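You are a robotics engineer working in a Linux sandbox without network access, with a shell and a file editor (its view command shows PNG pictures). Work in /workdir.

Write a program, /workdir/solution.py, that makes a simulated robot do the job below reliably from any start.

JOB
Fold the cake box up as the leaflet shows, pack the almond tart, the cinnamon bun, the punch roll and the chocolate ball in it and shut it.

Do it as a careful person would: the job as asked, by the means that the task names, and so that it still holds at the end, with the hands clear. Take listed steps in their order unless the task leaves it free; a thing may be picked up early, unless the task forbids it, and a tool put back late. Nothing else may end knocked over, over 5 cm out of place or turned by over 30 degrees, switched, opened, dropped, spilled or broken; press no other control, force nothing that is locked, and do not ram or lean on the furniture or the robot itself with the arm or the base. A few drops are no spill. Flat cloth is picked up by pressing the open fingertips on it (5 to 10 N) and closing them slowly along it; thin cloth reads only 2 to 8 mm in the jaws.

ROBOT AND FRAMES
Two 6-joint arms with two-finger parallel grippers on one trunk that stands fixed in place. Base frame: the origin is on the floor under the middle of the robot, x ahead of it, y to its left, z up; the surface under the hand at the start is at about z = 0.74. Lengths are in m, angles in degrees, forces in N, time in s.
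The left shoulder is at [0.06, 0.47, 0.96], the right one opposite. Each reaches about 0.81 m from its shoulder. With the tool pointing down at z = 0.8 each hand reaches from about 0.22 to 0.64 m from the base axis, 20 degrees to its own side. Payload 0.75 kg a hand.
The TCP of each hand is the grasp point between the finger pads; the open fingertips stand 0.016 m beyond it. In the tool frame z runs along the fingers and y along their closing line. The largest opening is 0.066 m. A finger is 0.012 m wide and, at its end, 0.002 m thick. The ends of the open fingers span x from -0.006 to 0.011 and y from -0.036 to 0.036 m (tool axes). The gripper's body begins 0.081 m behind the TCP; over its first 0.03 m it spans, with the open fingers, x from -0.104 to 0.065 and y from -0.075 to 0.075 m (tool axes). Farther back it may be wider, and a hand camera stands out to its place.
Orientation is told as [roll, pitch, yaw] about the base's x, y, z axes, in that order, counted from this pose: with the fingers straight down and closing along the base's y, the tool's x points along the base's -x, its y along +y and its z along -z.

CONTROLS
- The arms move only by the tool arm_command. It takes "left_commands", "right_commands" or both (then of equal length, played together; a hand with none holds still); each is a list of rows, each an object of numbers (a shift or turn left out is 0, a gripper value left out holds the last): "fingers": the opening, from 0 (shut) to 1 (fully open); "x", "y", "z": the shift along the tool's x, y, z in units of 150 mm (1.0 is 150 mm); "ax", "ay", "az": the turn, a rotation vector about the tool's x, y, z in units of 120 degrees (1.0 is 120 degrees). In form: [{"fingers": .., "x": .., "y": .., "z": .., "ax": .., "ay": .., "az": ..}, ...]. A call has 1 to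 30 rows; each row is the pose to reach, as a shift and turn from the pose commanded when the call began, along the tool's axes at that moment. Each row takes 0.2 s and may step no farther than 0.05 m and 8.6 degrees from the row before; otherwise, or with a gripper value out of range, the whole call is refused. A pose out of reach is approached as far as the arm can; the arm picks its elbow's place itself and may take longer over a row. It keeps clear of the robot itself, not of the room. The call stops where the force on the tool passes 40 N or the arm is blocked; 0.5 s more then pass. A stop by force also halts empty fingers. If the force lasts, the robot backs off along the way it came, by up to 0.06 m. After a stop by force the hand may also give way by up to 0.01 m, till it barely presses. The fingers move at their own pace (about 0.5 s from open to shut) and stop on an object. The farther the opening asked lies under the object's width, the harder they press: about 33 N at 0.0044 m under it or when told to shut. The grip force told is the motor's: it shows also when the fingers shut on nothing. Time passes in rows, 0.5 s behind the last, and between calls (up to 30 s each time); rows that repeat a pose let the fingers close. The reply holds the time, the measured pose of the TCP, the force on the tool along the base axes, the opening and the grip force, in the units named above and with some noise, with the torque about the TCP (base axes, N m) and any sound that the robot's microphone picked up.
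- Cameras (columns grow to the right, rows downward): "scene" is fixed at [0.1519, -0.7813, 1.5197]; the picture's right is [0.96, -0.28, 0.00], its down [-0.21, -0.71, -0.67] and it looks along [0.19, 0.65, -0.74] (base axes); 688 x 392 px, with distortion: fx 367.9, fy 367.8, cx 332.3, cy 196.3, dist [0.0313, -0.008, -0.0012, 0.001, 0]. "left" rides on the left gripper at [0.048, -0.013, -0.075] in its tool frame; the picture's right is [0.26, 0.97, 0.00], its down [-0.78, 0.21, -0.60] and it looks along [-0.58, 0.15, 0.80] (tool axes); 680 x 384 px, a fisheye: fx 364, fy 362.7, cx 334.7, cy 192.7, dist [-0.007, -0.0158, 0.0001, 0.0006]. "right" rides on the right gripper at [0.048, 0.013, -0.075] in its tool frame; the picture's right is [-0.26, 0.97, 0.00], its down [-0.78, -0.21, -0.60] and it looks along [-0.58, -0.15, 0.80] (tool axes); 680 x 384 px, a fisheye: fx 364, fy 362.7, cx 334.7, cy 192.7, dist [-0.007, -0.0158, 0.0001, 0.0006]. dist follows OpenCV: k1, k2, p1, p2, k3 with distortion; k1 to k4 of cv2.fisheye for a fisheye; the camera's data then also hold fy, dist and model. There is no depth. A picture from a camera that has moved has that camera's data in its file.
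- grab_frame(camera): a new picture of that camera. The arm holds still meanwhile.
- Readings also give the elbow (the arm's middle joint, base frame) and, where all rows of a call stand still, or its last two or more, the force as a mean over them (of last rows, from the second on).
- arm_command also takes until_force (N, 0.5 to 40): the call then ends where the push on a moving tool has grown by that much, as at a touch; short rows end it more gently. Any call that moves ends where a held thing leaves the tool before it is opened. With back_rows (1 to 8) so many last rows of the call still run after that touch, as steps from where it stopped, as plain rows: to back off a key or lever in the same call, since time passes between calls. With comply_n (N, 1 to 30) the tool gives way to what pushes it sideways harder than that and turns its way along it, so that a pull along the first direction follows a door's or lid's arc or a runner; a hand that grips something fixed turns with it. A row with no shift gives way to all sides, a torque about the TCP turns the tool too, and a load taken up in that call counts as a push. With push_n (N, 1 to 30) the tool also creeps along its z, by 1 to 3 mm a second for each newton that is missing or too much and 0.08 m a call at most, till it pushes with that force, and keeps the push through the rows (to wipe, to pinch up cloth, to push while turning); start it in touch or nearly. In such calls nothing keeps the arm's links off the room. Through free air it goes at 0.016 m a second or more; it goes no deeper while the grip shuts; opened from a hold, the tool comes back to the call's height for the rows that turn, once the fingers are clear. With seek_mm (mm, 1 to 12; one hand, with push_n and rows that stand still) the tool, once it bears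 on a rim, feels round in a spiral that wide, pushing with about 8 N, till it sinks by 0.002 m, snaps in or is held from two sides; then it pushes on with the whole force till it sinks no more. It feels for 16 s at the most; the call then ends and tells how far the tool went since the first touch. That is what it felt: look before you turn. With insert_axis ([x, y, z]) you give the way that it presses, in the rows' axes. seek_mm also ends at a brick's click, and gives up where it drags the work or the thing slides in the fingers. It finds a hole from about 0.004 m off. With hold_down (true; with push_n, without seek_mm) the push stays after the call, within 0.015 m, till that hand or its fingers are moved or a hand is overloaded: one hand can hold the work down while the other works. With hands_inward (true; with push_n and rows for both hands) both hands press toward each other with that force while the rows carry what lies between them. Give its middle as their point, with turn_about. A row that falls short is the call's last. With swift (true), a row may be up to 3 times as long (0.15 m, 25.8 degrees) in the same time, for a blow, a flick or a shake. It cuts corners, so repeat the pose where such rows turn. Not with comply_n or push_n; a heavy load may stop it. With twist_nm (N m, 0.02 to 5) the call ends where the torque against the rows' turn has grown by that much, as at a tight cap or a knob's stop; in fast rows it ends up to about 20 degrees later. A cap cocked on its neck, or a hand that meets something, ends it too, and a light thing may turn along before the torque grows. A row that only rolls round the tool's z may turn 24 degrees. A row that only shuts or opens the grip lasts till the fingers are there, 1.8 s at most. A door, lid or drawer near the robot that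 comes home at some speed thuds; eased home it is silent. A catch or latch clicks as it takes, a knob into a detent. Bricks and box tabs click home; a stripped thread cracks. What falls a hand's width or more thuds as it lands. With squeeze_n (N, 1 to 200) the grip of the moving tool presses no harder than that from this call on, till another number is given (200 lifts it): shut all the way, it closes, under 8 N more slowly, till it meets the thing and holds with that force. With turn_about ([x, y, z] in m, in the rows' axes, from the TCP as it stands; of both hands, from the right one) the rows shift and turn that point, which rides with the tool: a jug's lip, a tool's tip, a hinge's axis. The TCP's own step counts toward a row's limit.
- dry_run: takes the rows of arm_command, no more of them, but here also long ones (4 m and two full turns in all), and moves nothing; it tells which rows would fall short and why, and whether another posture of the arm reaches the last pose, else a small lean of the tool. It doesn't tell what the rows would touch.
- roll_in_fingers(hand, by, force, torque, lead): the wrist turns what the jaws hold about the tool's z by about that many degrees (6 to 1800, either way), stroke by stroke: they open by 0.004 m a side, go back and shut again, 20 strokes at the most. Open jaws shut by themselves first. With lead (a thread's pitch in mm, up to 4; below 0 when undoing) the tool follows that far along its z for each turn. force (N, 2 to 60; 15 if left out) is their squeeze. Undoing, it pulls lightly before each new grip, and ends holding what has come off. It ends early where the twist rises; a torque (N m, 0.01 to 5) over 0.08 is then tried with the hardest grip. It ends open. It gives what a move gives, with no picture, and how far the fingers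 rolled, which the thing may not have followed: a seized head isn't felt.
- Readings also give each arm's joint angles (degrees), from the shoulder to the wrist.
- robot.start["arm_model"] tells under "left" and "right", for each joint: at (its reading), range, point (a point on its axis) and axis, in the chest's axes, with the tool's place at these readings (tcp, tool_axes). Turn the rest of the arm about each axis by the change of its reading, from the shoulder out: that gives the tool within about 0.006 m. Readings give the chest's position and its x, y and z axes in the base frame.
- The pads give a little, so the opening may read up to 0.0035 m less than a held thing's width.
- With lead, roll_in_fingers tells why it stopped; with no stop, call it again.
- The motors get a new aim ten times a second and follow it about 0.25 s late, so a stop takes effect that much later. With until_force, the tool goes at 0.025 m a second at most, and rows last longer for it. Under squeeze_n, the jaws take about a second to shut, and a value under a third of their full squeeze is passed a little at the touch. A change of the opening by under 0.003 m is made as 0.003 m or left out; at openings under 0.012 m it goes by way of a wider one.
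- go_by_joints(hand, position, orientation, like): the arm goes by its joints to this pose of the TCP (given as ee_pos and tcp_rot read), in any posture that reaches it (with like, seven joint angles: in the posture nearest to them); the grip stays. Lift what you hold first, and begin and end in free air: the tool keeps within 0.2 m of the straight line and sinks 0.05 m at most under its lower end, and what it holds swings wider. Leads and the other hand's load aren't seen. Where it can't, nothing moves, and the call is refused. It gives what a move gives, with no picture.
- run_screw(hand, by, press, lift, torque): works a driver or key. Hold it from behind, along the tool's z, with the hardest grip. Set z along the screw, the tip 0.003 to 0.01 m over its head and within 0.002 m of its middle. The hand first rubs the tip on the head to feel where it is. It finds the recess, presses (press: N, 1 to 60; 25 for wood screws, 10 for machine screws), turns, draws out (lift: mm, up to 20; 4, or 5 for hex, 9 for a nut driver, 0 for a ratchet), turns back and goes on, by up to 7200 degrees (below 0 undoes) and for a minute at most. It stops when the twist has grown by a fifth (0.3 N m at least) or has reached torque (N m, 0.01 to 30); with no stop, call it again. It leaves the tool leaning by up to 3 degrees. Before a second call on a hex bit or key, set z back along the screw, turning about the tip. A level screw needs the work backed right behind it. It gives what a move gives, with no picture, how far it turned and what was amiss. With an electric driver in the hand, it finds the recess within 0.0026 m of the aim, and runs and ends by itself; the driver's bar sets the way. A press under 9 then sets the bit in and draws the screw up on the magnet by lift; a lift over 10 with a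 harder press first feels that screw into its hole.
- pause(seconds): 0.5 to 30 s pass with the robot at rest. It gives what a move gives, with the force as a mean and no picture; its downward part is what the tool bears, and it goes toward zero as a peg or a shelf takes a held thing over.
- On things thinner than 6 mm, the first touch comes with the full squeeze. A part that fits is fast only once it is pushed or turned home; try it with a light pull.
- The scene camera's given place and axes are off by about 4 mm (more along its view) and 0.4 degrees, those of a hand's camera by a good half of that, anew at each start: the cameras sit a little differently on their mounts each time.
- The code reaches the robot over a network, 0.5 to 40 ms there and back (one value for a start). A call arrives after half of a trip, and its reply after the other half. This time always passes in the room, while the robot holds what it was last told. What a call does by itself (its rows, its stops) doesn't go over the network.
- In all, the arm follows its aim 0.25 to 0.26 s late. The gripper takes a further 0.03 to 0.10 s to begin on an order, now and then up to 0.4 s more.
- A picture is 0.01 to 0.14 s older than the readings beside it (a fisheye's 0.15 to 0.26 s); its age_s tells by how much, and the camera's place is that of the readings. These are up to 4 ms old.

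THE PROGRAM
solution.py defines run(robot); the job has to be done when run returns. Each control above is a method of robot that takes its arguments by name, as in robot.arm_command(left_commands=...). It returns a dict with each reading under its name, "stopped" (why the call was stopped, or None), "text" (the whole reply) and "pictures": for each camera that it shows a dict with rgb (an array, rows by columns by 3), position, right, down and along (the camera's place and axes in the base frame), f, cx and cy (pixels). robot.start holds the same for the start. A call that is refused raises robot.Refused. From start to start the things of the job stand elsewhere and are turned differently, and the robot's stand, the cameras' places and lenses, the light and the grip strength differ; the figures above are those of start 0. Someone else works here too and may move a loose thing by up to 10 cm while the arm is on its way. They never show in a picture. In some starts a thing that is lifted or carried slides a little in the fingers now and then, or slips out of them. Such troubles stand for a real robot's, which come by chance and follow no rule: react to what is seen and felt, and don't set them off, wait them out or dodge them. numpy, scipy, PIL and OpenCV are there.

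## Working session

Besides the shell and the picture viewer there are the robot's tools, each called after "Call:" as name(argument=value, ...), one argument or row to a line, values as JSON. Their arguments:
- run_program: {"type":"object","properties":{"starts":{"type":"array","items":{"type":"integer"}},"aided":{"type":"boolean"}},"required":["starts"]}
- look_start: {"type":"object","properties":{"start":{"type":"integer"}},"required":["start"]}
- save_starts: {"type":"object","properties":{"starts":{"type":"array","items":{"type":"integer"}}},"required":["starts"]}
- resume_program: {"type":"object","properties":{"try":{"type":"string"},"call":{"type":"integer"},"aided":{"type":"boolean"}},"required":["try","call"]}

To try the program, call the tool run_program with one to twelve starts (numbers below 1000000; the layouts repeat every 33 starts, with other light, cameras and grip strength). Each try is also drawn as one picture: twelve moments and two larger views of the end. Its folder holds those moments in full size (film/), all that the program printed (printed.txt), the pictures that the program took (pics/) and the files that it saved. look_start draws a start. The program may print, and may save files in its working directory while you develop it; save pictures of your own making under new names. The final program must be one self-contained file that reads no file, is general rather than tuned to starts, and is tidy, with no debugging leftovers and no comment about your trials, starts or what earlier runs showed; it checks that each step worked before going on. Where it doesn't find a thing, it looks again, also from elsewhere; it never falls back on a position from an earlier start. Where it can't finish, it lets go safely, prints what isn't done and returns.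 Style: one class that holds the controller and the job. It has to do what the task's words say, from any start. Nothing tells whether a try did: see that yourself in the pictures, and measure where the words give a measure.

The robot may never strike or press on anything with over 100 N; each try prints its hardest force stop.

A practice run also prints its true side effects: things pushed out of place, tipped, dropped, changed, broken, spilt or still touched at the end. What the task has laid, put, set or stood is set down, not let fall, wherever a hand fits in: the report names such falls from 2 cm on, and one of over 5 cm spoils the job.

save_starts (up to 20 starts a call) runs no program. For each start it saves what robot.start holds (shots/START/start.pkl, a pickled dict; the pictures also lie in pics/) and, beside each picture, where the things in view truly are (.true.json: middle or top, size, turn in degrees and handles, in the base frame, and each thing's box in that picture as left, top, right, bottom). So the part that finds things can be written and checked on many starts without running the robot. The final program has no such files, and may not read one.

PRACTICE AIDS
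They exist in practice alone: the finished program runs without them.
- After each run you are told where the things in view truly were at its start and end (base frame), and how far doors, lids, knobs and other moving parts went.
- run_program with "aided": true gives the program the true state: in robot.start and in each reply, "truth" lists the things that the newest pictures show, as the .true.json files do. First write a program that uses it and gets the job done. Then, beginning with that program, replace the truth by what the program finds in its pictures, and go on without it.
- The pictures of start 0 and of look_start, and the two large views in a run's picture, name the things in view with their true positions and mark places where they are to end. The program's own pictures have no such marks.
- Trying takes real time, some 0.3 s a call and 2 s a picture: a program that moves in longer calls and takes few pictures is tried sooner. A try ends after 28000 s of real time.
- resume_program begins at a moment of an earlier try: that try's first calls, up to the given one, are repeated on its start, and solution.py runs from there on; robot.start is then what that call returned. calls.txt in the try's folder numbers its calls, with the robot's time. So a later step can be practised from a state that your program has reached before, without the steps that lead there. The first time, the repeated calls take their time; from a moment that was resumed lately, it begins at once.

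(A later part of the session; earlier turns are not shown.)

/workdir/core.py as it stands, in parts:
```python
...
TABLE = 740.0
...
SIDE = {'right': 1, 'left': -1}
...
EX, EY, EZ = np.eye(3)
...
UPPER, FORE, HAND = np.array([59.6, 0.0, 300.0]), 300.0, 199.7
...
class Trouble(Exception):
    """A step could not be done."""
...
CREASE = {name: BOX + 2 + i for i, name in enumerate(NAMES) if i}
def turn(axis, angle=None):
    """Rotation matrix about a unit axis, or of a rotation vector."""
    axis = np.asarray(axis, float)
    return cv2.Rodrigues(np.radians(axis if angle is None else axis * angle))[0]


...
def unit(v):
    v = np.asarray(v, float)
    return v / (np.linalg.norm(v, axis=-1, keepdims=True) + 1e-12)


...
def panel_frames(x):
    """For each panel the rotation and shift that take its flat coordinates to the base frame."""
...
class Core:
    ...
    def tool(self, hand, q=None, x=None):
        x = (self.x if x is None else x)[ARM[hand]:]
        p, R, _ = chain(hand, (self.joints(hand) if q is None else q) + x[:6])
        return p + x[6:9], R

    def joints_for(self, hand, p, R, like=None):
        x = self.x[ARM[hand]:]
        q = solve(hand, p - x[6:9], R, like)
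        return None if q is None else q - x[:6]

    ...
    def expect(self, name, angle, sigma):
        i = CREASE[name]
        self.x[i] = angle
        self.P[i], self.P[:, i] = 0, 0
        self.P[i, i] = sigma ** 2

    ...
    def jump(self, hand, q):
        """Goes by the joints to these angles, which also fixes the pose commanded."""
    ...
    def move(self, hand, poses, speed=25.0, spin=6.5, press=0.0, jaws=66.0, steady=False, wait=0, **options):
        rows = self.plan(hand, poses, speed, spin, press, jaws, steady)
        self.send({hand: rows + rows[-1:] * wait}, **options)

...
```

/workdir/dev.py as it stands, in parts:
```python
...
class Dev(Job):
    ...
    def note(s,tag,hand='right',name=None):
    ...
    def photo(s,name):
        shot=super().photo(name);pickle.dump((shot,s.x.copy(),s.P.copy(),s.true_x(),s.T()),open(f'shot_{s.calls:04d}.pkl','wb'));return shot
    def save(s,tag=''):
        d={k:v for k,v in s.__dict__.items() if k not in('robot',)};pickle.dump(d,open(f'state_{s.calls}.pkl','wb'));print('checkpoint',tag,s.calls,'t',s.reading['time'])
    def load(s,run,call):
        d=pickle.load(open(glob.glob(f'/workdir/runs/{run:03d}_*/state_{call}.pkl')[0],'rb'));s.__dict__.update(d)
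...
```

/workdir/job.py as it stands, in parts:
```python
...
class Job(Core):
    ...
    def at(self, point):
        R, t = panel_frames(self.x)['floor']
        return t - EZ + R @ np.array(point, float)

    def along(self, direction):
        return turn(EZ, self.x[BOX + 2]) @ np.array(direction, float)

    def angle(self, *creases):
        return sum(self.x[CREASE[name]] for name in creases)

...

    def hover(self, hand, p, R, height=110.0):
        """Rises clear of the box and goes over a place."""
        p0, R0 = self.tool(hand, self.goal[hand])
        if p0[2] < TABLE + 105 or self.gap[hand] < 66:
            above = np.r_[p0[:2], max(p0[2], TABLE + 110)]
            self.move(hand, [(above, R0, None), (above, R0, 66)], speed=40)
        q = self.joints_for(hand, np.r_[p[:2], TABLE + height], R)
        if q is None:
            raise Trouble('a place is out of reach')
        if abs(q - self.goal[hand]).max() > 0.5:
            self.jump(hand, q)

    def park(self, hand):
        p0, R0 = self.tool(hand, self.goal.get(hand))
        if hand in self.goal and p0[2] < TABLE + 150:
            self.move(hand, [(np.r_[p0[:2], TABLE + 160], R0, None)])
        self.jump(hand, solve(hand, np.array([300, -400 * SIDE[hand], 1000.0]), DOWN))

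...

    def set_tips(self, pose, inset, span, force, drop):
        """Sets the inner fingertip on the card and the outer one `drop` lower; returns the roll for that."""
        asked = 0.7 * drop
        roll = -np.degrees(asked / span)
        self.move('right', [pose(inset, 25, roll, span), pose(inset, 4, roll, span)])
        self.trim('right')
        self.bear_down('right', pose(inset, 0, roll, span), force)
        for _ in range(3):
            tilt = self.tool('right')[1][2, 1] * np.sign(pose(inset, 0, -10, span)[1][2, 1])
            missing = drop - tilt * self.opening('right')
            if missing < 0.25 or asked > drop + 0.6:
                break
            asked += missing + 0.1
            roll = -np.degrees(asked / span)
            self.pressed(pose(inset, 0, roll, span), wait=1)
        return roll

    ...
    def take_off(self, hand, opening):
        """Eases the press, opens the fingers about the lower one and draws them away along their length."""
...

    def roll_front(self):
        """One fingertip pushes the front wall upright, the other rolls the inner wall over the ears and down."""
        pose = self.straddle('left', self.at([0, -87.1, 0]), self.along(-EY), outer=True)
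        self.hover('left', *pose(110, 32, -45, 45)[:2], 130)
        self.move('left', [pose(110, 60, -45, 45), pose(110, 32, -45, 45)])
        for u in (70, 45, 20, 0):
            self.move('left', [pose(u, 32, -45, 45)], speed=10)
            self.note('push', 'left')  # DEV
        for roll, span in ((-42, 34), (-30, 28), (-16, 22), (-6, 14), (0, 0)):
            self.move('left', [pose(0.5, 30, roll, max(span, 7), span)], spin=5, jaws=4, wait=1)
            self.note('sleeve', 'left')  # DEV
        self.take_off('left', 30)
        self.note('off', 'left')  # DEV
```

Call:
resume_program(
  try="038_start28",
  call=384,
  aided=true,
)

```text
start 28: the program crashed; ended at 516 s after 36 calls; force stops 0; side effects: cake box is still touched; cake box inner is still touched; picture: runs/039_start28/film.png
truly, at the start (base frame, m): cake box middle [0.349, -0.249, 0.741], turned 167.0 degrees; almond tart middle [0.412, 0.036, 0.752], turned 81.0 degrees; cake box inside top [0.349, -0.25, 0.742], turned 167.0 degrees; cinnamon bun middle [0.583, 0.078, 0.753], turned -101.0 degrees; punch roll middle [0.266, 0.167, 0.752], turned 53.0 degrees; chocolate ball middle [0.298, 0.084, 0.756], turned -142.0 degrees; cake box right side middle [0.242, -0.225, 0.741], turned to -0.0 degrees (shut 90.0, open 0.0); cake box front wall middle [0.374, -0.138, 0.741], turned to -0.0 degrees (shut 90.0, open 0.0); cake box back wall middle [0.324, -0.359, 0.741], turned to -0.0 degrees (shut 90.0, open 0.0); cake box left side middle [0.456, -0.273, 0.741], turned to -0.0 degrees (shut 90.0, open 0.0); cake box right front ear middle [0.267, -0.113, 0.741], turned to -0.0 degrees (shut 90.0, open 0.0); cake box inner wall middle [0.386, -0.083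, 0.741], turned to -0.0 degrees (shut 90.0, open 0.0); cake box wall top middle [0.38, -0.111, 0.741], turned to -0.0 degrees (shut 90.0, open 0.0); cake box right back ear middle [0.218, -0.334, 0.741], turned to 0.0 degrees (shut 90.0, open 0.0); cake box left front ear middle [0.481, -0.162, 0.741], turned to -0.0 degrees (shut 90.0, open 0.0); cake box left back ear middle [0.431, -0.382, 0.741], turned to 0.0 degrees (shut 90.0, open 0.0)
truly, at the end (base frame, m): cake box middle [0.333, -0.141, 0.741], turned -180.0 degrees; almond tart middle [0.412, 0.038, 0.752], turned 81.0 degrees; cake box inside top [0.333, -0.142, 0.742], turned -180.0 degrees; cinnamon bun middle [0.583, 0.078, 0.753], turned -101.0 degrees; punch roll middle [0.266, 0.167, 0.752], turned 53.0 degrees; chocolate ball middle [0.298, 0.084, 0.756], turned -142.0 degrees; cake box wall top middle [0.333, -0.062, 0.794], turned to 50.6 degrees (shut 90.0, open 0.0); cake box inner wall middle [0.333, -0.089, 0.798], turned to 27.4 degrees (shut 90.0, open 0.0); cake box front wall middle [0.333, -0.057, 0.767], turned to 96.2 degrees (shut 90.0, open 0.0); cake box left front ear middle [0.4, -0.076, 0.77], turned to 132.6 degrees (shut 90.0, open 0.0); cake box back wall middle [0.334, -0.254, 0.741], turned to 0.0 degrees (shut 90.0, open 0.0); cake box right front ear middle [0.266, -0.077, 0.77], turned to 132.7 degrees (shut 90.0, open 0.0); cake box left side middle [0.422, -0.141, 0.767], turned to 79.0 degrees (shut 90.0, open 0.0); cake box right side middle [0.245, -0.142, 0.767], turned to 78.9 degrees (shut 90.0, open 0.0); cake box left back ear middle [0.423, -0.253, 0.766], turned to -1.1 degrees (shut 90.0, open 0.0); cake box right back ear middle [0.245, -0.254, 0.766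], turned to -1.1 degrees (shut 90.0, open 0.0)
truly, parts that move: cake box right side turns from 90 (shut) to 0 (open) degrees: -0 at the start, -0 to 144.8 on the way, 78.9 at the end; cake box front wall turns from 90 (shut) to 0 (open) degrees: -0 at the start, -8.8 to 100.6 on the way, 96.2 at the end; cake box back wall turns from 90 (shut) to 0 (open) degrees: -0 at the start, -2 to 0.7 on the way, 0 at the end; cake box left side turns from 90 (shut) to 0 (open) degrees: -0 at the start, -0 to 144.9 on the way, 79 at the end; cake box right front ear turns from 90 (shut) to 0 (open) degrees: -0 at the start, -5.3 to 151.3 on the way, 132.7 at the end; cake box inner wall turns from 90 (shut) to 0 (open) degrees: -0 at the start, -0.1 to 74.1 on the way, 27.4 at the end; cake box wall top turns from 90 (shut) to 0 (open) degrees: -0 at the start, -0.1 to 56.3 on the way, 50.6 at the end; cake box right back ear turns from 90 (shut) to 0 (open) degrees: 0 at the start, -5.3 to 0.1 on the way, -1.1 at the end
e+': 71, 'side-': 69, 'ear+': 79, 'ear-': 78}
[414] push: tips [  -2.1 -108.    33. ] [ -2.3 -75.9  65.1] op 45.4 g 0.2 F [ 3. -6.  4.] | box [ 333.4 -141.2  180.3] 0 {'front': 86, 'top': 38, 'inner': 35, 'side+': 71, 'side-': 70, 'ear+': 106, 'ear-': 107}
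[415] push: tips [ -2.9 -89.5  33. ] [ -3.2 -57.4  65.1] op 45.4 g 0.0 F [ 4. -8.  4.] | box [ 333.4 -141.1  180.3] 0 {'front': 96, 'top': 36, 'inner': 33, 'side+': 75, 'side-': 74, 'ear+': 120, 'ear-': 121}
[416] sleeve: tips [ -3.4 -83.4  38.5] [ -3.4 -57.8  62.5] op 35.1 g 1.6 F [ 4. -7.  7.] | box [ 333.4 -141.2  180.3] 0 {'front': 98, 'top': 35, 'inner': 35, 'side+': 77, 'side-': 77, 'ear+': 125, 'ear-': 126}
[417] sleeve: tips [ -4.3 -82.   46.7] [ -4.3 -58.3  61.3] op 27.8 g 0.7 F [  7. -15.  16.] | box [ 333.4 -141.2  180.3] 0 {'front': 99, 'top': 39, 'inner': 32, 'side+': 78, 'side-': 78, 'ear+': 128, 'ear-': 128}
[418] sleeve: tips [ -4.8 -80.3  53.7] [ -4.8 -58.   61. ] op 23.5 g 4.0 F [  7. -14.  17.] | box [ 333.4 -141.3  180.3] 0 {'front': 99, 'top': 42, 'inner': 29, 'side+': 78, 'side-': 78, 'ear+': 130, 'ear-': 130}
[419] sleeve: tips [ -5.6 -75.2  57.9] [ -5.6 -60.   60.4] op 15.4 g 4.4 F [ 3. -6. 16.] | box [ 333.4 -141.3  180.3] 0 {'front': 101, 'top': 40, 'inner': 31, 'side+': 78, 'side-': 78, 'ear+': 134, 'ear-': 134}
[420] sleeve: tips [ -5.5 -69.9  59.2] [ -5.5 -69.9  59.2] op 0.0 g 23.3 F [ 2. -5. 15.] | box [ 333.4 -141.2  180.3] 0 {'front': 96, 'top': 51, 'inner': 27, 'side+': 79, 'side-': 79, 'ear+': 133, 'ear-': 133}
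Traceback (most recent call last):
  File "solution.py", line 8, in run
    s.roll_front();s.photo('scene');s.photo('left');s.save()
    ~~~~~~~~~~~~^^
  File "/workdir/job.py", line 379, in roll_front
    self.take_off('left', 30)
    ~~~~~~~~~~~~~^^^^^^^^^^^^
  File "/workdir/job.py", line 182, in take_off
    return self.move(hand, [(p, R, opening), (p, R, opening), (p + 25 * EZ - 50 * R[:, 2], R, opening)])
           ~~~~~~~~~^^^^^^^^^^^^^^^^^^^^^^^^^^^^^^^^^^^^^^^^^^^^^^^^^^^^^^^^^^^^^^^^^^^^^^^^^^^^^^^^^^^^
  File "/workdir/core.py", line 498, in move
    rows = self.plan(hand, poses, speed, spin, press, jaws, steady)
  File "/workdir/core.py", line 488, in plan
    raise Trouble('a place is out of reach')
core.Trouble: a place is out of reach
```

```bash
cd /workdir && cat runs/039_start28/printed.txt | cut -c1-260 | head -14; ls runs/039_start28/film runs/039_start28/pics | tail -22
```

```text
[388] pinched: tips [-89.5   1.1  35.4] [-90.6   1.1  35.3] op 1.1 g 28.7 F [2. 1. 8.] | box [ 396.8 -299.2  189.3] 0 {'top': 29, 'inner': 41, 'side+': 75, 'side-': 79, 'ear+': 77, 'ear-': 72}
[389] carried: tips [-88.4   0.7  36.8] [-89.2   0.7  36.7] op 0.8 g 29.1 F [0. 1. 2.] | box [ 333.6 -141.   180.2] 0 {'top': 29, 'inner': 41, 'side+': 75, 'side-': 82, 'ear+': 77, 'ear-': 72}
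[394] see right 0.98 box [ 333.3 -141.8  180.3] err [ 0.6 -0.6  0. ] {'top': (34, 29), 'inner': (36, 41), 'ear+': (81, 77)} 
checkpoint  394 t 480.6
[399] hold: tips [-34.8  22.2   6.6] [31.1 22.4  6.3] op 65.9 g 0.0 F [ 6.  2. 20.] | box [ 332.6 -141.2  180.3] 0 {'top': 29, 'inner': 41, 'side+': 75, 'side-': 76, 'ear+': 77, 'ear-': 72}
checkpoint  399 t 488.0
[404] pinched: tips [  -0.4 -153.8   32.8] [  -0.4 -153.1   33.1] op 0.8 g 29.0 F [ 4. -7.  2.] | box [ 333.1 -141.2  180.3] 0 {'top': 31, 'inner': 40, 'side+': 75, 'side-': 76, 'ear+': 77, 'ear-': 72}
[405] raised: tips [ -1.1 -97.1  88.6] [ -1.1 -96.3  88.6] op 0.8 g 29.4 F [  8. -16.   0.] | box [ 333.4 -141.2  180.3] 0 {'front': 78, 'top': 15, 'side+': 72, 'side-': 70, 'ear+': 85, 'ear-': 85}
[407] off: tips [  -1.8 -149.4  146.5] [  -1.5 -119.7  151. ] op 30.0 g 0.1 F [ 1.  0. -4.] | box [ 333.3 -141.2  180.4] 0 {'front': 36, 'top': 24, 'inner': 17, 'side+': 72, 'side-': 70, 'ear+': 78, 'ear-': 72}
checkpoint  408 t 499.9
[412] push: tips [  -0.6 -157.6   31.6] [  -0.7 -125.5   63.7] op 45.4 g 0.0 F [ 4. -7.  3.] | box [ 333.3 -141.2  180.4] 0 {'front': 44, 'top': 29, 'inner': 25, 'side+': 72, 'side-': 70, 'ear+': 78, 'ear-': 72}
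[413] push: tips [  -1.4 -133.4   33. ] [  -1.6 -101.4   65.1] op 45.4 g 0.0 F [ 4. -6.  3.] | box [ 333.4 -141.2  180.3] 0 {'front': 63, 'top': 38, 'inner': 34, 'side+': 71, 'side-': 69, 'ear+': 79, 'ear-': 78}
[414] push: tips [  -2.1 -108.    33. ] [ -2.3 -75.9  65.1] op 45.4 g 0.2 F [ 3. -6.  4.] | box [ 333.4 -141.2  180.3] 0 {'front': 86, 'top': 38, 'inner': 35, 'side+': 71, 'side-': 70, 'ear+': 106, 'ear-': 107}
[415] push: tips [ -2.9 -89.5  33. ] [ -3.2 -57.4  65.1] op 45.4 g 0.0 F [ 4. -8.  4.] | box [ 333.4 -141.1  180.3] 0 {'front': 96, 'top': 36, 'inner': 33, 'side+': 75, 'side-': 74, 'ear+': 120, 'ear-': 121}
runs/039_start28/film:
00_49s.png
01_72s.png
02_88s.png
03_111s.png
04_141s.png
05_167s.png
06_207s.png
07_243s.png
08_303s.png
09_378s.png
10_442s.png
11_516s.png

runs/039_start28/pics:
434_right.json
434_right.png
444_right.json
444_right.png
459_scene.json
459_scene.png
```

View /workdir/runs/039_start28/film.png

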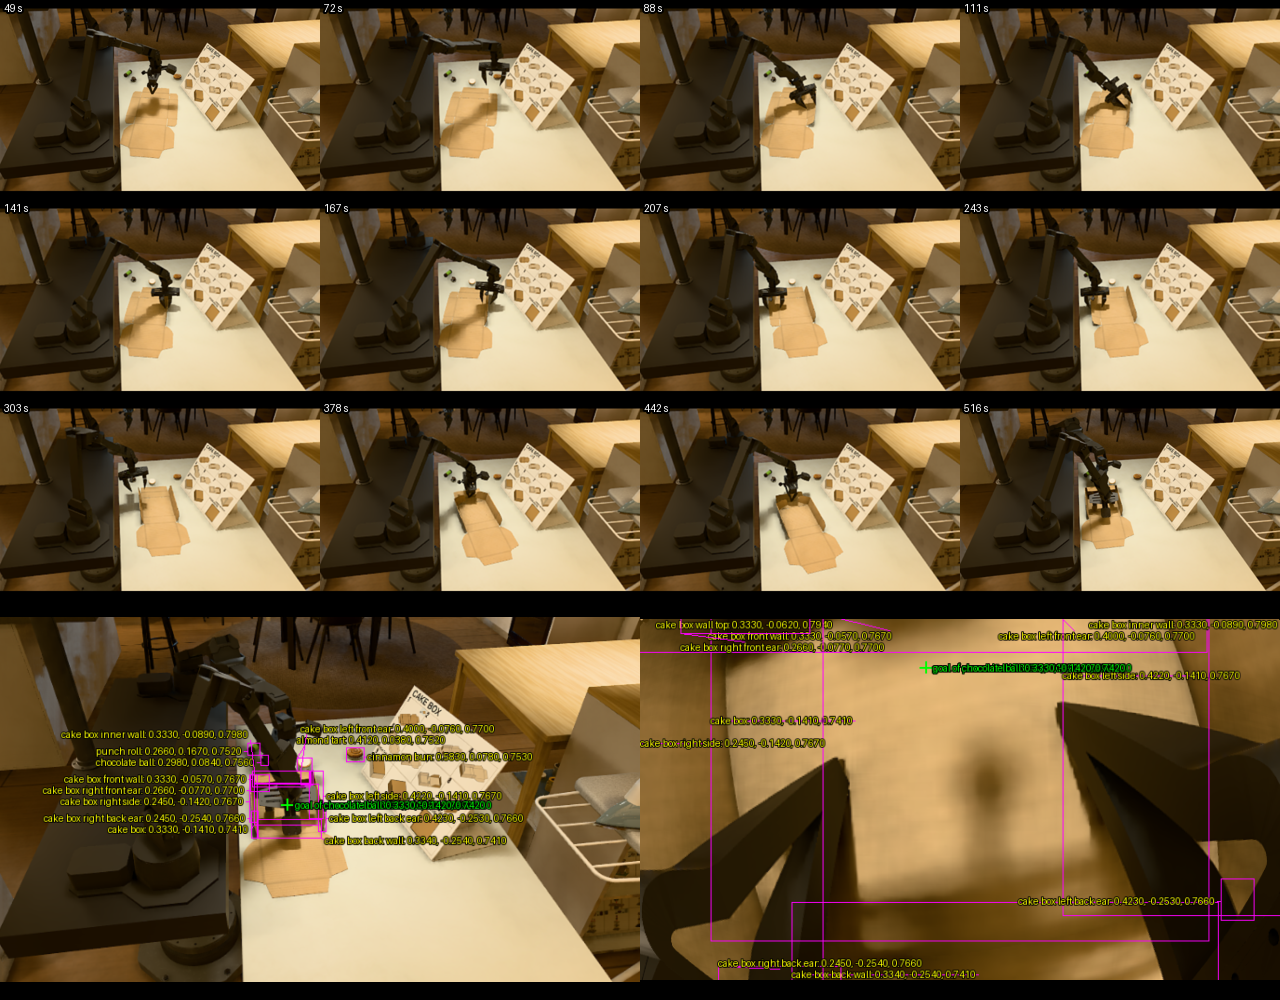

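```bash
cd /workdir && python3 - <<'EOF'
s=open('job.py').read()
def rep(a,b,new):
    global s
    i=s.index(a);j=s.index(b,i) if b else len(s);s=s[:i]+new+s[j:]
rep("    def roll_front(",None,'''    def roll_front(self):
        """One fingertip rolls the inner wall over the ears and down, while the other backs the front wall."""
        origin, out, x = self.at([0, -87.1, 0]), self.along(-EY), self.x.copy()
        straddle = self.straddle('left', origin, out)

        def pose(front, fold, back=0.0, shut=False):
            x[[CREASE['front'], CREASE['top'], CREASE['inner']]] = front, fold / 2, fold / 2
            R, t = panel_frames(x)['inner']
            tip = t + R @ [0, -169, -1 - back] - origin
            lean = min(48, 180 - front - fold / 2)
            slope, wall = np.radians([lean, front])
            span = (tip[2] * np.cos(wall) - tip @ out * np.sin(wall)) / np.sin(slope + np.pi / 2 - wall + np.pi * 0) \\
                if False else ((tip[2] - 1) * np.cos(wall) - tip @ out * np.sin(wall) + 2.5) / np.sin(wall + slope)
            span = max(span, 36) if front < 70 else span
            return straddle(tip @ out, tip[2], -lean, span, 0 if shut else span)
        start = self.angle('front'), self.angle('top', 'inner')
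        self.hover('left', *pose(*start, 25)[:2], 130)
        self.move('left', [pose(*start, 25)])
        for front, fold in (start, (50, 80), (62, 95), (72, 102), (81, 105), (85, 120), (87, 140), (88, 160), (89, 175)):
            self.move('left', [pose(front, fold)], speed=6, spin=4, jaws=4, wait=1)
            self.note(f'sleeve {front:.0f} {fold:.0f}', 'left')  # DEV
        self.move('left', [pose(90, 180, shut=True)], wait=2)
        self.note('shut', 'left')  # DEV
        self.take_off('left', 30)
        self.note('off', 'left')  # DEV
''')
s=s.replace('''            span = (tip[2] * np.cos(wall) - tip @ out * np.sin(wall)) / np.sin(slope + np.pi / 2 - wall + np.pi * 0) \\
                if False else ((tip''','''            span = ((tip''')
s=s.replace('''                return self.move(hand, [(p, R, opening), (p, R, opening), (p + 25 * EZ - 50 * R[:, 2], R, opening)])''','''                away = self.leaned(hand, p + 25 * EZ - 50 * R[:, 2], R)
                return self.move(hand, [(p, R, opening), (p, R, opening), (*away, opening)])''')
rep("    def hover(","    def park(",'''    def leaned(self, hand, p, R):
        """The pose, with the tool leaning toward the shoulder as far as is needed to reach it."""
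        shoulder = np.array([60, -470 * SIDE[hand], 960])
        for lean in range(0, 50, 3):
            axes = turn(unit(np.cross(p - shoulder, EZ)), lean) @ R
            if np.linalg.norm(p - HAND * axes[:, 2] - shoulder) < 588:
                return p, axes
        raise Trouble('a place is out of reach')

    def hover(self, hand, p, R, height=110.0):
        """Rises clear of the box and goes over a place."""
        p0, R0 = self.tool(hand, self.goal[hand])
        if p0[2] < TABLE + 105 or self.gap[hand] < 66:
            above = self.leaned(hand, np.r_[p0[:2], max(p0[2], TABLE + 110)], R0)
            self.move(hand, [(*above, None), (*above, 66)], speed=40)
        q = self.joints_for(hand, *self.leaned(hand, np.r_[p[:2], TABLE + height], R))
        if abs(q - self.goal[hand]).max() > 0.5:
            self.jump(hand, q)

''')
s=s.replace("self.move(hand, [(np.r_[p0[:2], TABLE + 160], R0, None)])","self.move(hand, [(*self.leaned(hand, np.r_[p0[:2], TABLE + 160], R0), None)])")
open('job.py','w').write(s)
EOF
cat > solution.py <<'EOF'
import sys;sys.path.insert(0,'/workdir')
from dev import *
def run(robot):
    s=Dev(robot);s.load(39,408)
    s.expect('front',38,3);s.expect('top',21,3);s.expect('inner',21,3)
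    s.roll_front();s.photo('scene');s.photo('left');s.save()
EOF
```

```text
(no output)
```

Call:
resume_program(
  try="039_start28",
  call=408,
  aided=true,
)

```text
start 28: the program ran to its end; ended at 521 s after 17 calls; force stops 0; side effects: cake box is still touched; picture: runs/040_start28/film.png
truly, at the start (base frame, m): cake box middle [0.349, -0.249, 0.741], turned 167.0 degrees; almond tart middle [0.412, 0.036, 0.752], turned 81.0 degrees; cake box inside top [0.349, -0.25, 0.742], turned 167.0 degrees; cinnamon bun middle [0.583, 0.078, 0.753], turned -101.0 degrees; punch roll middle [0.266, 0.167, 0.752], turned 53.0 degrees; chocolate ball middle [0.298, 0.084, 0.756], turned -142.0 degrees; cake box right side middle [0.242, -0.225, 0.741], turned to -0.0 degrees (shut 90.0, open 0.0); cake box front wall middle [0.374, -0.138, 0.741], turned to -0.0 degrees (shut 90.0, open 0.0); cake box back wall middle [0.324, -0.359, 0.741], turned to -0.0 degrees (shut 90.0, open 0.0); cake box left side middle [0.456, -0.273, 0.741], turned to -0.0 degrees (shut 90.0, open 0.0); cake box right front ear middle [0.267, -0.113, 0.741], turned to -0.0 degrees (shut 90.0, open 0.0); cake box inner wall middle [0.386, -0.083, 0.741], turned to -0.0 degrees (shut 90.0, open 0.0); cake box wall top middle [0.38, -0.111, 0.741], turned to -0.0 degrees (shut 90.0, open 0.0); cake box right back ear middle [0.218, -0.334, 0.741], turned to 0.0 degrees (shut 90.0, open 0.0); cake box left front ear middle [0.481, -0.162, 0.741], turned to -0.0 degrees (shut 90.0, open 0.0); cake box left back ear middle [0.431, -0.382, 0.741], turned to 0.0 degrees (shut 90.0, open 0.0)
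truly, at the end (base frame, m): cake box middle [0.333, -0.141, 0.741], turned -180.0 degrees; almond tart middle [0.412, 0.038, 0.752], turned 81.0 degrees; cake box inside top [0.333, -0.142, 0.742], turned -180.0 degrees; cinnamon bun middle [0.583, 0.078, 0.753], turned -101.0 degrees; punch roll middle [0.266, 0.167, 0.752], turned 53.0 degrees; chocolate ball middle [0.298, 0.084, 0.756], turned -142.0 degrees; cake box back wall middle [0.334, -0.254, 0.741], turned to 0.0 degrees (shut 90.0, open 0.0); cake box inner wall middle [0.333, -0.035, 0.813], turned to 26.1 degrees (shut 90.0, open 0.0); cake box left side middle [0.424, -0.141, 0.766], turned to 74.2 degrees (shut 90.0, open 0.0); cake box right side middle [0.243, -0.142, 0.766], turned to 74.0 degrees (shut 90.0, open 0.0); cake box wall top middle [0.333, -0.025, 0.787], turned to 29.5 degrees (shut 90.0, open 0.0); cake box left back ear middle [0.425, -0.253, 0.766], turned to -1.1 degrees (shut 90.0, open 0.0); cake box right back ear middle [0.243, -0.254, 0.766], turned to -1.1 degrees (shut 90.0, open 0.0); cake box left front ear middle [0.396, -0.051, 0.774], turned to 79.5 degrees (shut 90.0, open 0.0); cake box front wall middle [0.333, -0.04, 0.763], turned to 56.6 degrees (shut 90.0, open 0.0); cake box right front ear middle [0.27, -0.051, 0.774], turned to 79.2 degrees (shut 90.0, open 0.0)
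truly, parts that move: cake box right side turns from 90 (shut) to 0 (open) degrees: -0 at the start, -0 to 79.8 on the way, 74 at the end; cake box front wall turns from 90 (shut) to 0 (open) degrees: -0 at the start, -0 to 99.7 on the way, 56.6 at the end; cake box back wall turns from 90 (shut) to 0 (open) degrees: -0 at the start, -0.1 to -0 on the way, 0 at the end; cake box left side turns from 90 (shut) to 0 (open) degrees: -0 at the start, -0 to 81.6 on the way, 74.2 at the end; cake box right front ear turns from 90 (shut) to 0 (open) degrees: -0 at the start, -0 to 137.1 on the way, 79.2 at the end; cake box inner wall turns from 90 (shut) to 0 (open) degrees: -0 at the start, -0 to 41.1 on the way, 26.1 at the end; cake box wall top turns from 90 (shut) to 0 (open) degrees: -0 at the start, -0 to 50.9 on the way, 29.5 at the end; cake box right back ear turns from 90 (shut) to 0 (open) degrees: 0 at the start, -1.1 to 0 on the way, -1.1 at the end
[412] sleeve 38 42: tips [  -1.5 -160.9   35. ] [  -1.7 -136.6   61.9] op 36.2 g 0.1 F [ 3. -4.  3.] | box [ 333.3 -141.1  180.4] 0 {'front': 37, 'top': 26, 'inner': 22, 'side+': 72, 'side-': 70, 'ear+': 78, 'ear-': 72}
[413] sleeve 50 80: tips [  -2.  -130.6   39.3] [  -2.2 -106.3   66.2] op 36.2 g 0.1 F [ 5. -8.  3.] | box [ 333.4 -141.1  180.3] 0 {'front': 59, 'top': 34, 'inner': 31, 'side+': 72, 'side-': 69, 'ear+': 78, 'ear-': 76}
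[414] sleeve 62 95: tips [  -2.2 -110.8   38.5] [ -2.4 -86.8  65.5] op 36.2 g 1.3 F [ 4. -7.  6.] | box [ 333.4 -141.2  180.3] 0 {'front': 74, 'top': 40, 'inner': 37, 'side+': 70, 'side-': 69, 'ear+': 91, 'ear-': 92}
[415] sleeve 72 102: tips [ -2.4 -98.4  36.9] [ -2.5 -74.2  64.3] op 36.5 g 1.1 F [ 4. -7.  6.] | box [ 333.4 -141.2  180.3] 0 {'front': 86, 'top': 40, 'inner': 36, 'side+': 72, 'side-': 71, 'ear+': 109, 'ear-': 111}
[416] sleeve 81 105: tips [ -2.8 -90.7  32.2] [ -2.8 -63.6  61.6] op 40.0 g 1.3 F [ 4. -7.  6.] | box [ 333.4 -141.2  180.3] 0 {'front': 95, 'top': 40, 'inner': 36, 'side+': 77, 'side-': 76, 'ear+': 125, 'ear-': 126}
[417] sleeve 85 120: tips [ -3.5 -87.4  39.7] [ -3.4 -60.3  59.5] op 33.5 g 0.7 F [  7. -12.  12.] | box [ 333.4 -141.2  180.3] 0 {'front': 98, 'top': 43, 'inner': 32, 'side+': 80, 'side-': 79, 'ear+': 131, 'ear-': 133}
[418] sleeve 87 140: tips [ -3.9 -82.5  48.8] [ -3.9 -59.8  59.5] op 25.1 g 0.2 F [  8. -15.  17.] | box [ 333.4 -141.2  180.3] 0 {'front': 99, 'top': 46, 'inner': 29, 'side+': 80, 'side-': 80, 'ear+': 132, 'ear-': 134}
[419] sleeve 88 160: tips [ -4.  -80.3  54.1] [ -4.  -60.2  59.4] op 20.8 g 11.4 F [ 4. -7. 18.] | box [ 333.4 -141.2  180.3] 0 {'front': 99, 'top': 43, 'inner': 34, 'side+': 80, 'side-': 80, 'ear+': 133, 'ear-': 133}
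[420] sleeve 89 175: tips [ -4.7 -75.7  58.1] [ -4.7 -63.9  59.6] op 11.9 g 3.6 F [ 4. -7. 16.] | box [ 333.4 -141.2  180.3] 0 {'front': 100, 'top': 45, 'inner': 29, 'side+': 80, 'side-': 80, 'ear+': 136, 'ear-': 136}
[421] shut: tips [ -4.9 -70.8  58.8] [ -4.9 -70.8  58.8] op 0.0 g 22.7 F [ 3. -5. 16.] | box [ 333.4 -141.3  180.3] 0 {'front': 99, 'top': 51, 'inner': 23, 'side+': 79, 'side-': 79, 'ear+': 137, 'ear-': 137}
[422] off: tips [ -5.6 -84.  136. ] [ -5.5 -54.7 140.7] op 29.7 g 0.0 F [-9. 15.  0.] | box [ 333.4 -141.3  180.3] 0 {'front': 57, 'top': 30, 'inner': 26, 'side+': 74, 'side-': 74, 'ear+': 79, 'ear-': 80}
checkpoint  425 t 521.2
```

```bash
cd /workdir && python3 - <<'EOF'
s=open('job.py').read()
def rep(a,b,new):
    global s
    i=s.index(a);j=s.index(b,i) if b else len(s);s=s[:i]+new+s[j:]
rep("        for front, fold in (start,","        self.take_off('left', 30)\n        self.note('off', 'left')  # DEV\n" if False else None,'''        for front, fold, force in ((*start, 0), (44, 72, 4), (52, 92, 7), (62, 104, 9), (72, 106, 10), (80, 108, 10),
                                   (85, 120, 11), (87, 140, 10), (88, 160, 7), (89, 175, 3)):
            self.push('left', pose(front, fold), force)
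            self.note(f'sleeve {front:.0f} {fold:.0f} press {self.press["left"]:.0f}', 'left')  # DEV
        self.move('left', [pose(90, 180, shut=True)], wait=2)
        self.note('shut', 'left')  # DEV
        self.take_off('left', 30)
        self.note('off', 'left')  # DEV
''')
s=s.replace('''    def set_tips(''','''    def push(self, hand, pose, force):
        """Goes to a pose against a springy load of about this force, pressing more or less until it is there."""
        self.move(hand, [pose], speed=6, spin=4, jaws=4, press=force, wait=1)
        for _ in range(3):
            high = self.tool(hand)[0][2] - pose[0][2]
            if abs(high) < 1.5 or self.press[hand] > 22:
                return
            self.move(hand, [pose], press=self.press[hand] + np.clip(0.7 * high, -4, 4), steady=True, wait=1)

    def set_tips(''')
open('job.py','w').write(s)
EOF
sed -n '/def roll_front/,$p' job.py
```

```text
    def roll_front(self):
        """One fingertip rolls the inner wall over the ears and down, while the other backs the front wall."""
        origin, out, x = self.at([0, -87.1, 0]), self.along(-EY), self.x.copy()
        straddle = self.straddle('left', origin, out)

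        def pose(front, fold, back=0.0, shut=False):
            x[[CREASE['front'], CREASE['top'], CREASE['inner']]] = front, fold / 2, fold / 2
            R, t = panel_frames(x)['inner']
            tip = t + R @ [0, -169, -1 - back] - origin
            lean = min(48, 180 - front - fold / 2)
            slope, wall = np.radians([lean, front])
            span = ((tip[2] - 1) * np.cos(wall) - tip @ out * np.sin(wall) + 2.5) / np.sin(wall + slope)
            span = max(span, 36) if front < 70 else span
            return straddle(tip @ out, tip[2], -lean, span, 0 if shut else span)
        start = self.angle('front'), self.angle('top', 'inner')
        self.hover('left', *pose(*start, 25)[:2], 130)
        self.move('left', [pose(*start, 25)])
        for front, fold, force in ((*start, 0), (44, 72, 4), (52, 92, 7), (62, 104, 9), (72, 106, 10), (80, 108, 10),
                                   (85, 120, 11), (87, 140, 10), (88, 160, 7), (89, 175, 3)):
            self.push('left', pose(front, fold), force)
            self.note(f'sleeve {front:.0f} {fold:.0f} press {self.press["left"]:.0f}', 'left')  # DEV
        self.move('left', [pose(90, 180, shut=True)], wait=2)
        self.note('shut', 'left')  # DEV
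        self.take_off('left', 30)
        self.note('off', 'left')  # DEV
```

Call:
resume_program(
  try="039_start28",
  call=408,
  aided=true,
)

```text
start 28: the program ran to its end; ended at 547 s after 44 calls; force stops 0; side effects: cake box is still touched; picture: runs/041_start28/film.png
truly, at the start (base frame, m): cake box middle [0.349, -0.249, 0.741], turned 167.0 degrees; almond tart middle [0.412, 0.036, 0.752], turned 81.0 degrees; cake box inside top [0.349, -0.25, 0.742], turned 167.0 degrees; cinnamon bun middle [0.583, 0.078, 0.753], turned -101.0 degrees; punch roll middle [0.266, 0.167, 0.752], turned 53.0 degrees; chocolate ball middle [0.298, 0.084, 0.756], turned -142.0 degrees; cake box right side middle [0.242, -0.225, 0.741], turned to -0.0 degrees (shut 90.0, open 0.0); cake box front wall middle [0.374, -0.138, 0.741], turned to -0.0 degrees (shut 90.0, open 0.0); cake box back wall middle [0.324, -0.359, 0.741], turned to -0.0 degrees (shut 90.0, open 0.0); cake box left side middle [0.456, -0.273, 0.741], turned to -0.0 degrees (shut 90.0, open 0.0); cake box right front ear middle [0.267, -0.113, 0.741], turned to -0.0 degrees (shut 90.0, open 0.0); cake box inner wall middle [0.386, -0.083, 0.741], turned to -0.0 degrees (shut 90.0, open 0.0); cake box wall top middle [0.38, -0.111, 0.741], turned to -0.0 degrees (shut 90.0, open 0.0); cake box right back ear middle [0.218, -0.334, 0.741], turned to 0.0 degrees (shut 90.0, open 0.0); cake box left front ear middle [0.481, -0.162, 0.741], turned to -0.0 degrees (shut 90.0, open 0.0); cake box left back ear middle [0.431, -0.382, 0.741], turned to 0.0 degrees (shut 90.0, open 0.0)
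truly, at the end (base frame, m): cake box middle [0.334, -0.141, 0.741], turned -180.0 degrees; almond tart middle [0.412, 0.038, 0.752], turned 81.0 degrees; cake box inside top [0.334, -0.143, 0.742], turned -180.0 degrees; cinnamon bun middle [0.583, 0.078, 0.753], turned -101.0 degrees; punch roll middle [0.266, 0.167, 0.752], turned 53.0 degrees; chocolate ball middle [0.298, 0.084, 0.756], turned -142.0 degrees; cake box back wall middle [0.335, -0.255, 0.741], turned to 0.0 degrees (shut 90.0, open 0.0); cake box inner wall middle [0.333, -0.037, 0.812], turned to 26.5 degrees (shut 90.0, open 0.0); cake box left side middle [0.424, -0.141, 0.766], turned to 75.1 degrees (shut 90.0, open 0.0); cake box right side middle [0.243, -0.142, 0.766], turned to 74.6 degrees (shut 90.0, open 0.0); cake box wall top middle [0.333, -0.026, 0.787], turned to 32.6 degrees (shut 90.0, open 0.0); cake box left back ear middle [0.425, -0.253, 0.766], turned to -1.1 degrees (shut 90.0, open 0.0); cake box right back ear middle [0.244, -0.254, 0.766], turned to -1.1 degrees (shut 90.0, open 0.0); cake box left front ear middle [0.395, -0.054, 0.773], turned to 86.2 degrees (shut 90.0, open 0.0); cake box front wall middle [0.333, -0.04, 0.763], turned to 56.8 degrees (shut 90.0, open 0.0); cake box right front ear middle [0.271, -0.053, 0.774], turned to 82.4 degrees (shut 90.0, open 0.0)
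truly, parts that move: cake box right side turns from 90 (shut) to 0 (open) degrees: -0 at the start, -0 to 84.9 on the way, 74.6 at the end; cake box front wall turns from 90 (shut) to 0 (open) degrees: -0 at the start, -0 to 98.8 on the way, 56.8 at the end; cake box back wall turns from 90 (shut) to 0 (open) degrees: -0 at the start, -0 to -0 on the way, 0 at the end; cake box left side turns from 90 (shut) to 0 (open) degrees: -0 at the start, -0 to 84.9 on the way, 75.1 at the end; cake box right front ear turns from 90 (shut) to 0 (open) degrees: -0 at the start, -0 to 142.9 on the way, 82.4 at the end; cake box inner wall turns from 90 (shut) to 0 (open) degrees: -0 at the start, -0 to 42.7 on the way, 26.5 at the end; cake box wall top turns from 90 (shut) to 0 (open) degrees: -0 at the start, -0 to 65.8 on the way, 32.6 at the end; cake box right back ear turns from 90 (shut) to 0 (open) degrees: 0 at the start, -1.1 to 0 on the way, -1.1 at the end
': 78, 'ear-': 72}
[415] sleeve 44 72 press -0: tips [  -2.8 -139.    37. ] [  -3.1 -114.8   64. ] op 36.2 g 0.0 F [ 0. -2.  2.] | box [ 333.4 -141.1  180.3] 0 {'front': 54, 'top': 31, 'inner': 27, 'side+': 72, 'side-': 69, 'ear+': 78, 'ear-': 74}
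[419] sleeve 52 92 press 3: tips [  -2.2 -123.5   34. ] [ -2.6 -99.1  60.8] op 36.2 g 0.6 F [ 4. -6.  6.] | box [ 333.4 -141.1  180.3] 0 {'front': 62, 'top': 46, 'inner': 43, 'side+': 71, 'side-': 70, 'ear+': 84, 'ear-': 85}
[423] sleeve 62 104 press 15: tips [  -3.2 -107.9   33.6] [ -3.1 -83.   61.6] op 37.5 g 3.6 F [ 1. -3. 10.] | box [ 333.4 -141.2  180.3] 0 {'front': 78, 'top': 46, 'inner': 42, 'side+': 73, 'side-': 72, 'ear+': 108, 'ear-': 110}
[427] sleeve 72 106 press 16: tips [ -3.  -97.1  31.4] [ -3.  -71.9  59.6] op 37.8 g 5.3 F [ 1. -2. 11.] | box [ 333.4 -141.2  180.3] 0 {'front': 88, 'top': 47, 'inner': 41, 'side+': 79, 'side-': 78, 'ear+': 127, 'ear-': 129}
[431] sleeve 80 108 press 19: tips [ -3.2 -91.3  30.3] [ -3.1 -65.4  57.5] op 37.5 g 4.2 F [-2. -1. 16.] | box [ 333.4 -141.1  180.3] 0 {'front': 95, 'top': 51, 'inner': 37, 'side+': 85, 'side-': 85, 'ear+': 138, 'ear-': 141}
[435] sleeve 85 120 press 23: tips [ -4.5 -90.7  37.1] [ -4.4 -62.8  57.1] op 34.3 g 3.0 F [  6. -14.  24.] | box [ 333.4 -141.2  180.3] 0 {'front': 95, 'top': 57, 'inner': 29, 'side+': 85, 'side-': 85, 'ear+': 140, 'ear-': 141}
[439] sleeve 87 140 press 22: tips [ -4.5 -85.8  46.6] [ -4.5 -62.6  57.1] op 25.4 g 0.8 F [ 1. -8. 28.] | box [ 333.6 -141.2  180.3] 0 {'front': 96, 'top': 57, 'inner': 28, 'side+': 84, 'side-': 84, 'ear+': 140, 'ear-': 141}
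[443] sleeve 88 160 press 19: tips [ -5.1 -83.3  52.3] [ -5.2 -62.8  57.5] op 21.1 g 12.8 F [ 1. -2. 27.] | box [ 333.6 -141.2  180.3] 0 {'front': 96, 'top': 54, 'inner': 32, 'side+': 84, 'side-': 84, 'ear+': 141, 'ear-': 141}
[447] sleeve 89 175 press 15: tips [ -5.3 -81.2  56.6] [ -5.3 -66.4  58.3] op 14.9 g 13.3 F [-5.  6. 25.] | box [ 333.6 -141.4  180.3] 0 {'front': 96, 'top': 46, 'inner': 40, 'side+': 84, 'side-': 84, 'ear+': 141, 'ear-': 141}
[448] shut: tips [ -5.7 -73.5  57.1] [ -5.7 -73.5  57.1] op 0.0 g 22.7 F [ 3. -7. 17.] | box [ 333.6 -141.4  180.3] 0 {'front': 99, 'top': 66, 'inner': 11, 'side+': 82, 'side-': 82, 'ear+': 143, 'ear-': 143}
[449] off: tips [ -5.5 -87.9 134. ] [ -5.4 -58.3 138.8] op 30.0 g 0.1 F [-9. 15.  0.] | box [ 333.6 -141.4  180.3] 0 {'front': 57, 'top': 33, 'inner': 26, 'side+': 75, 'side-': 75, 'ear+': 82, 'ear-': 86}
checkpoint  452 t 546.5
```

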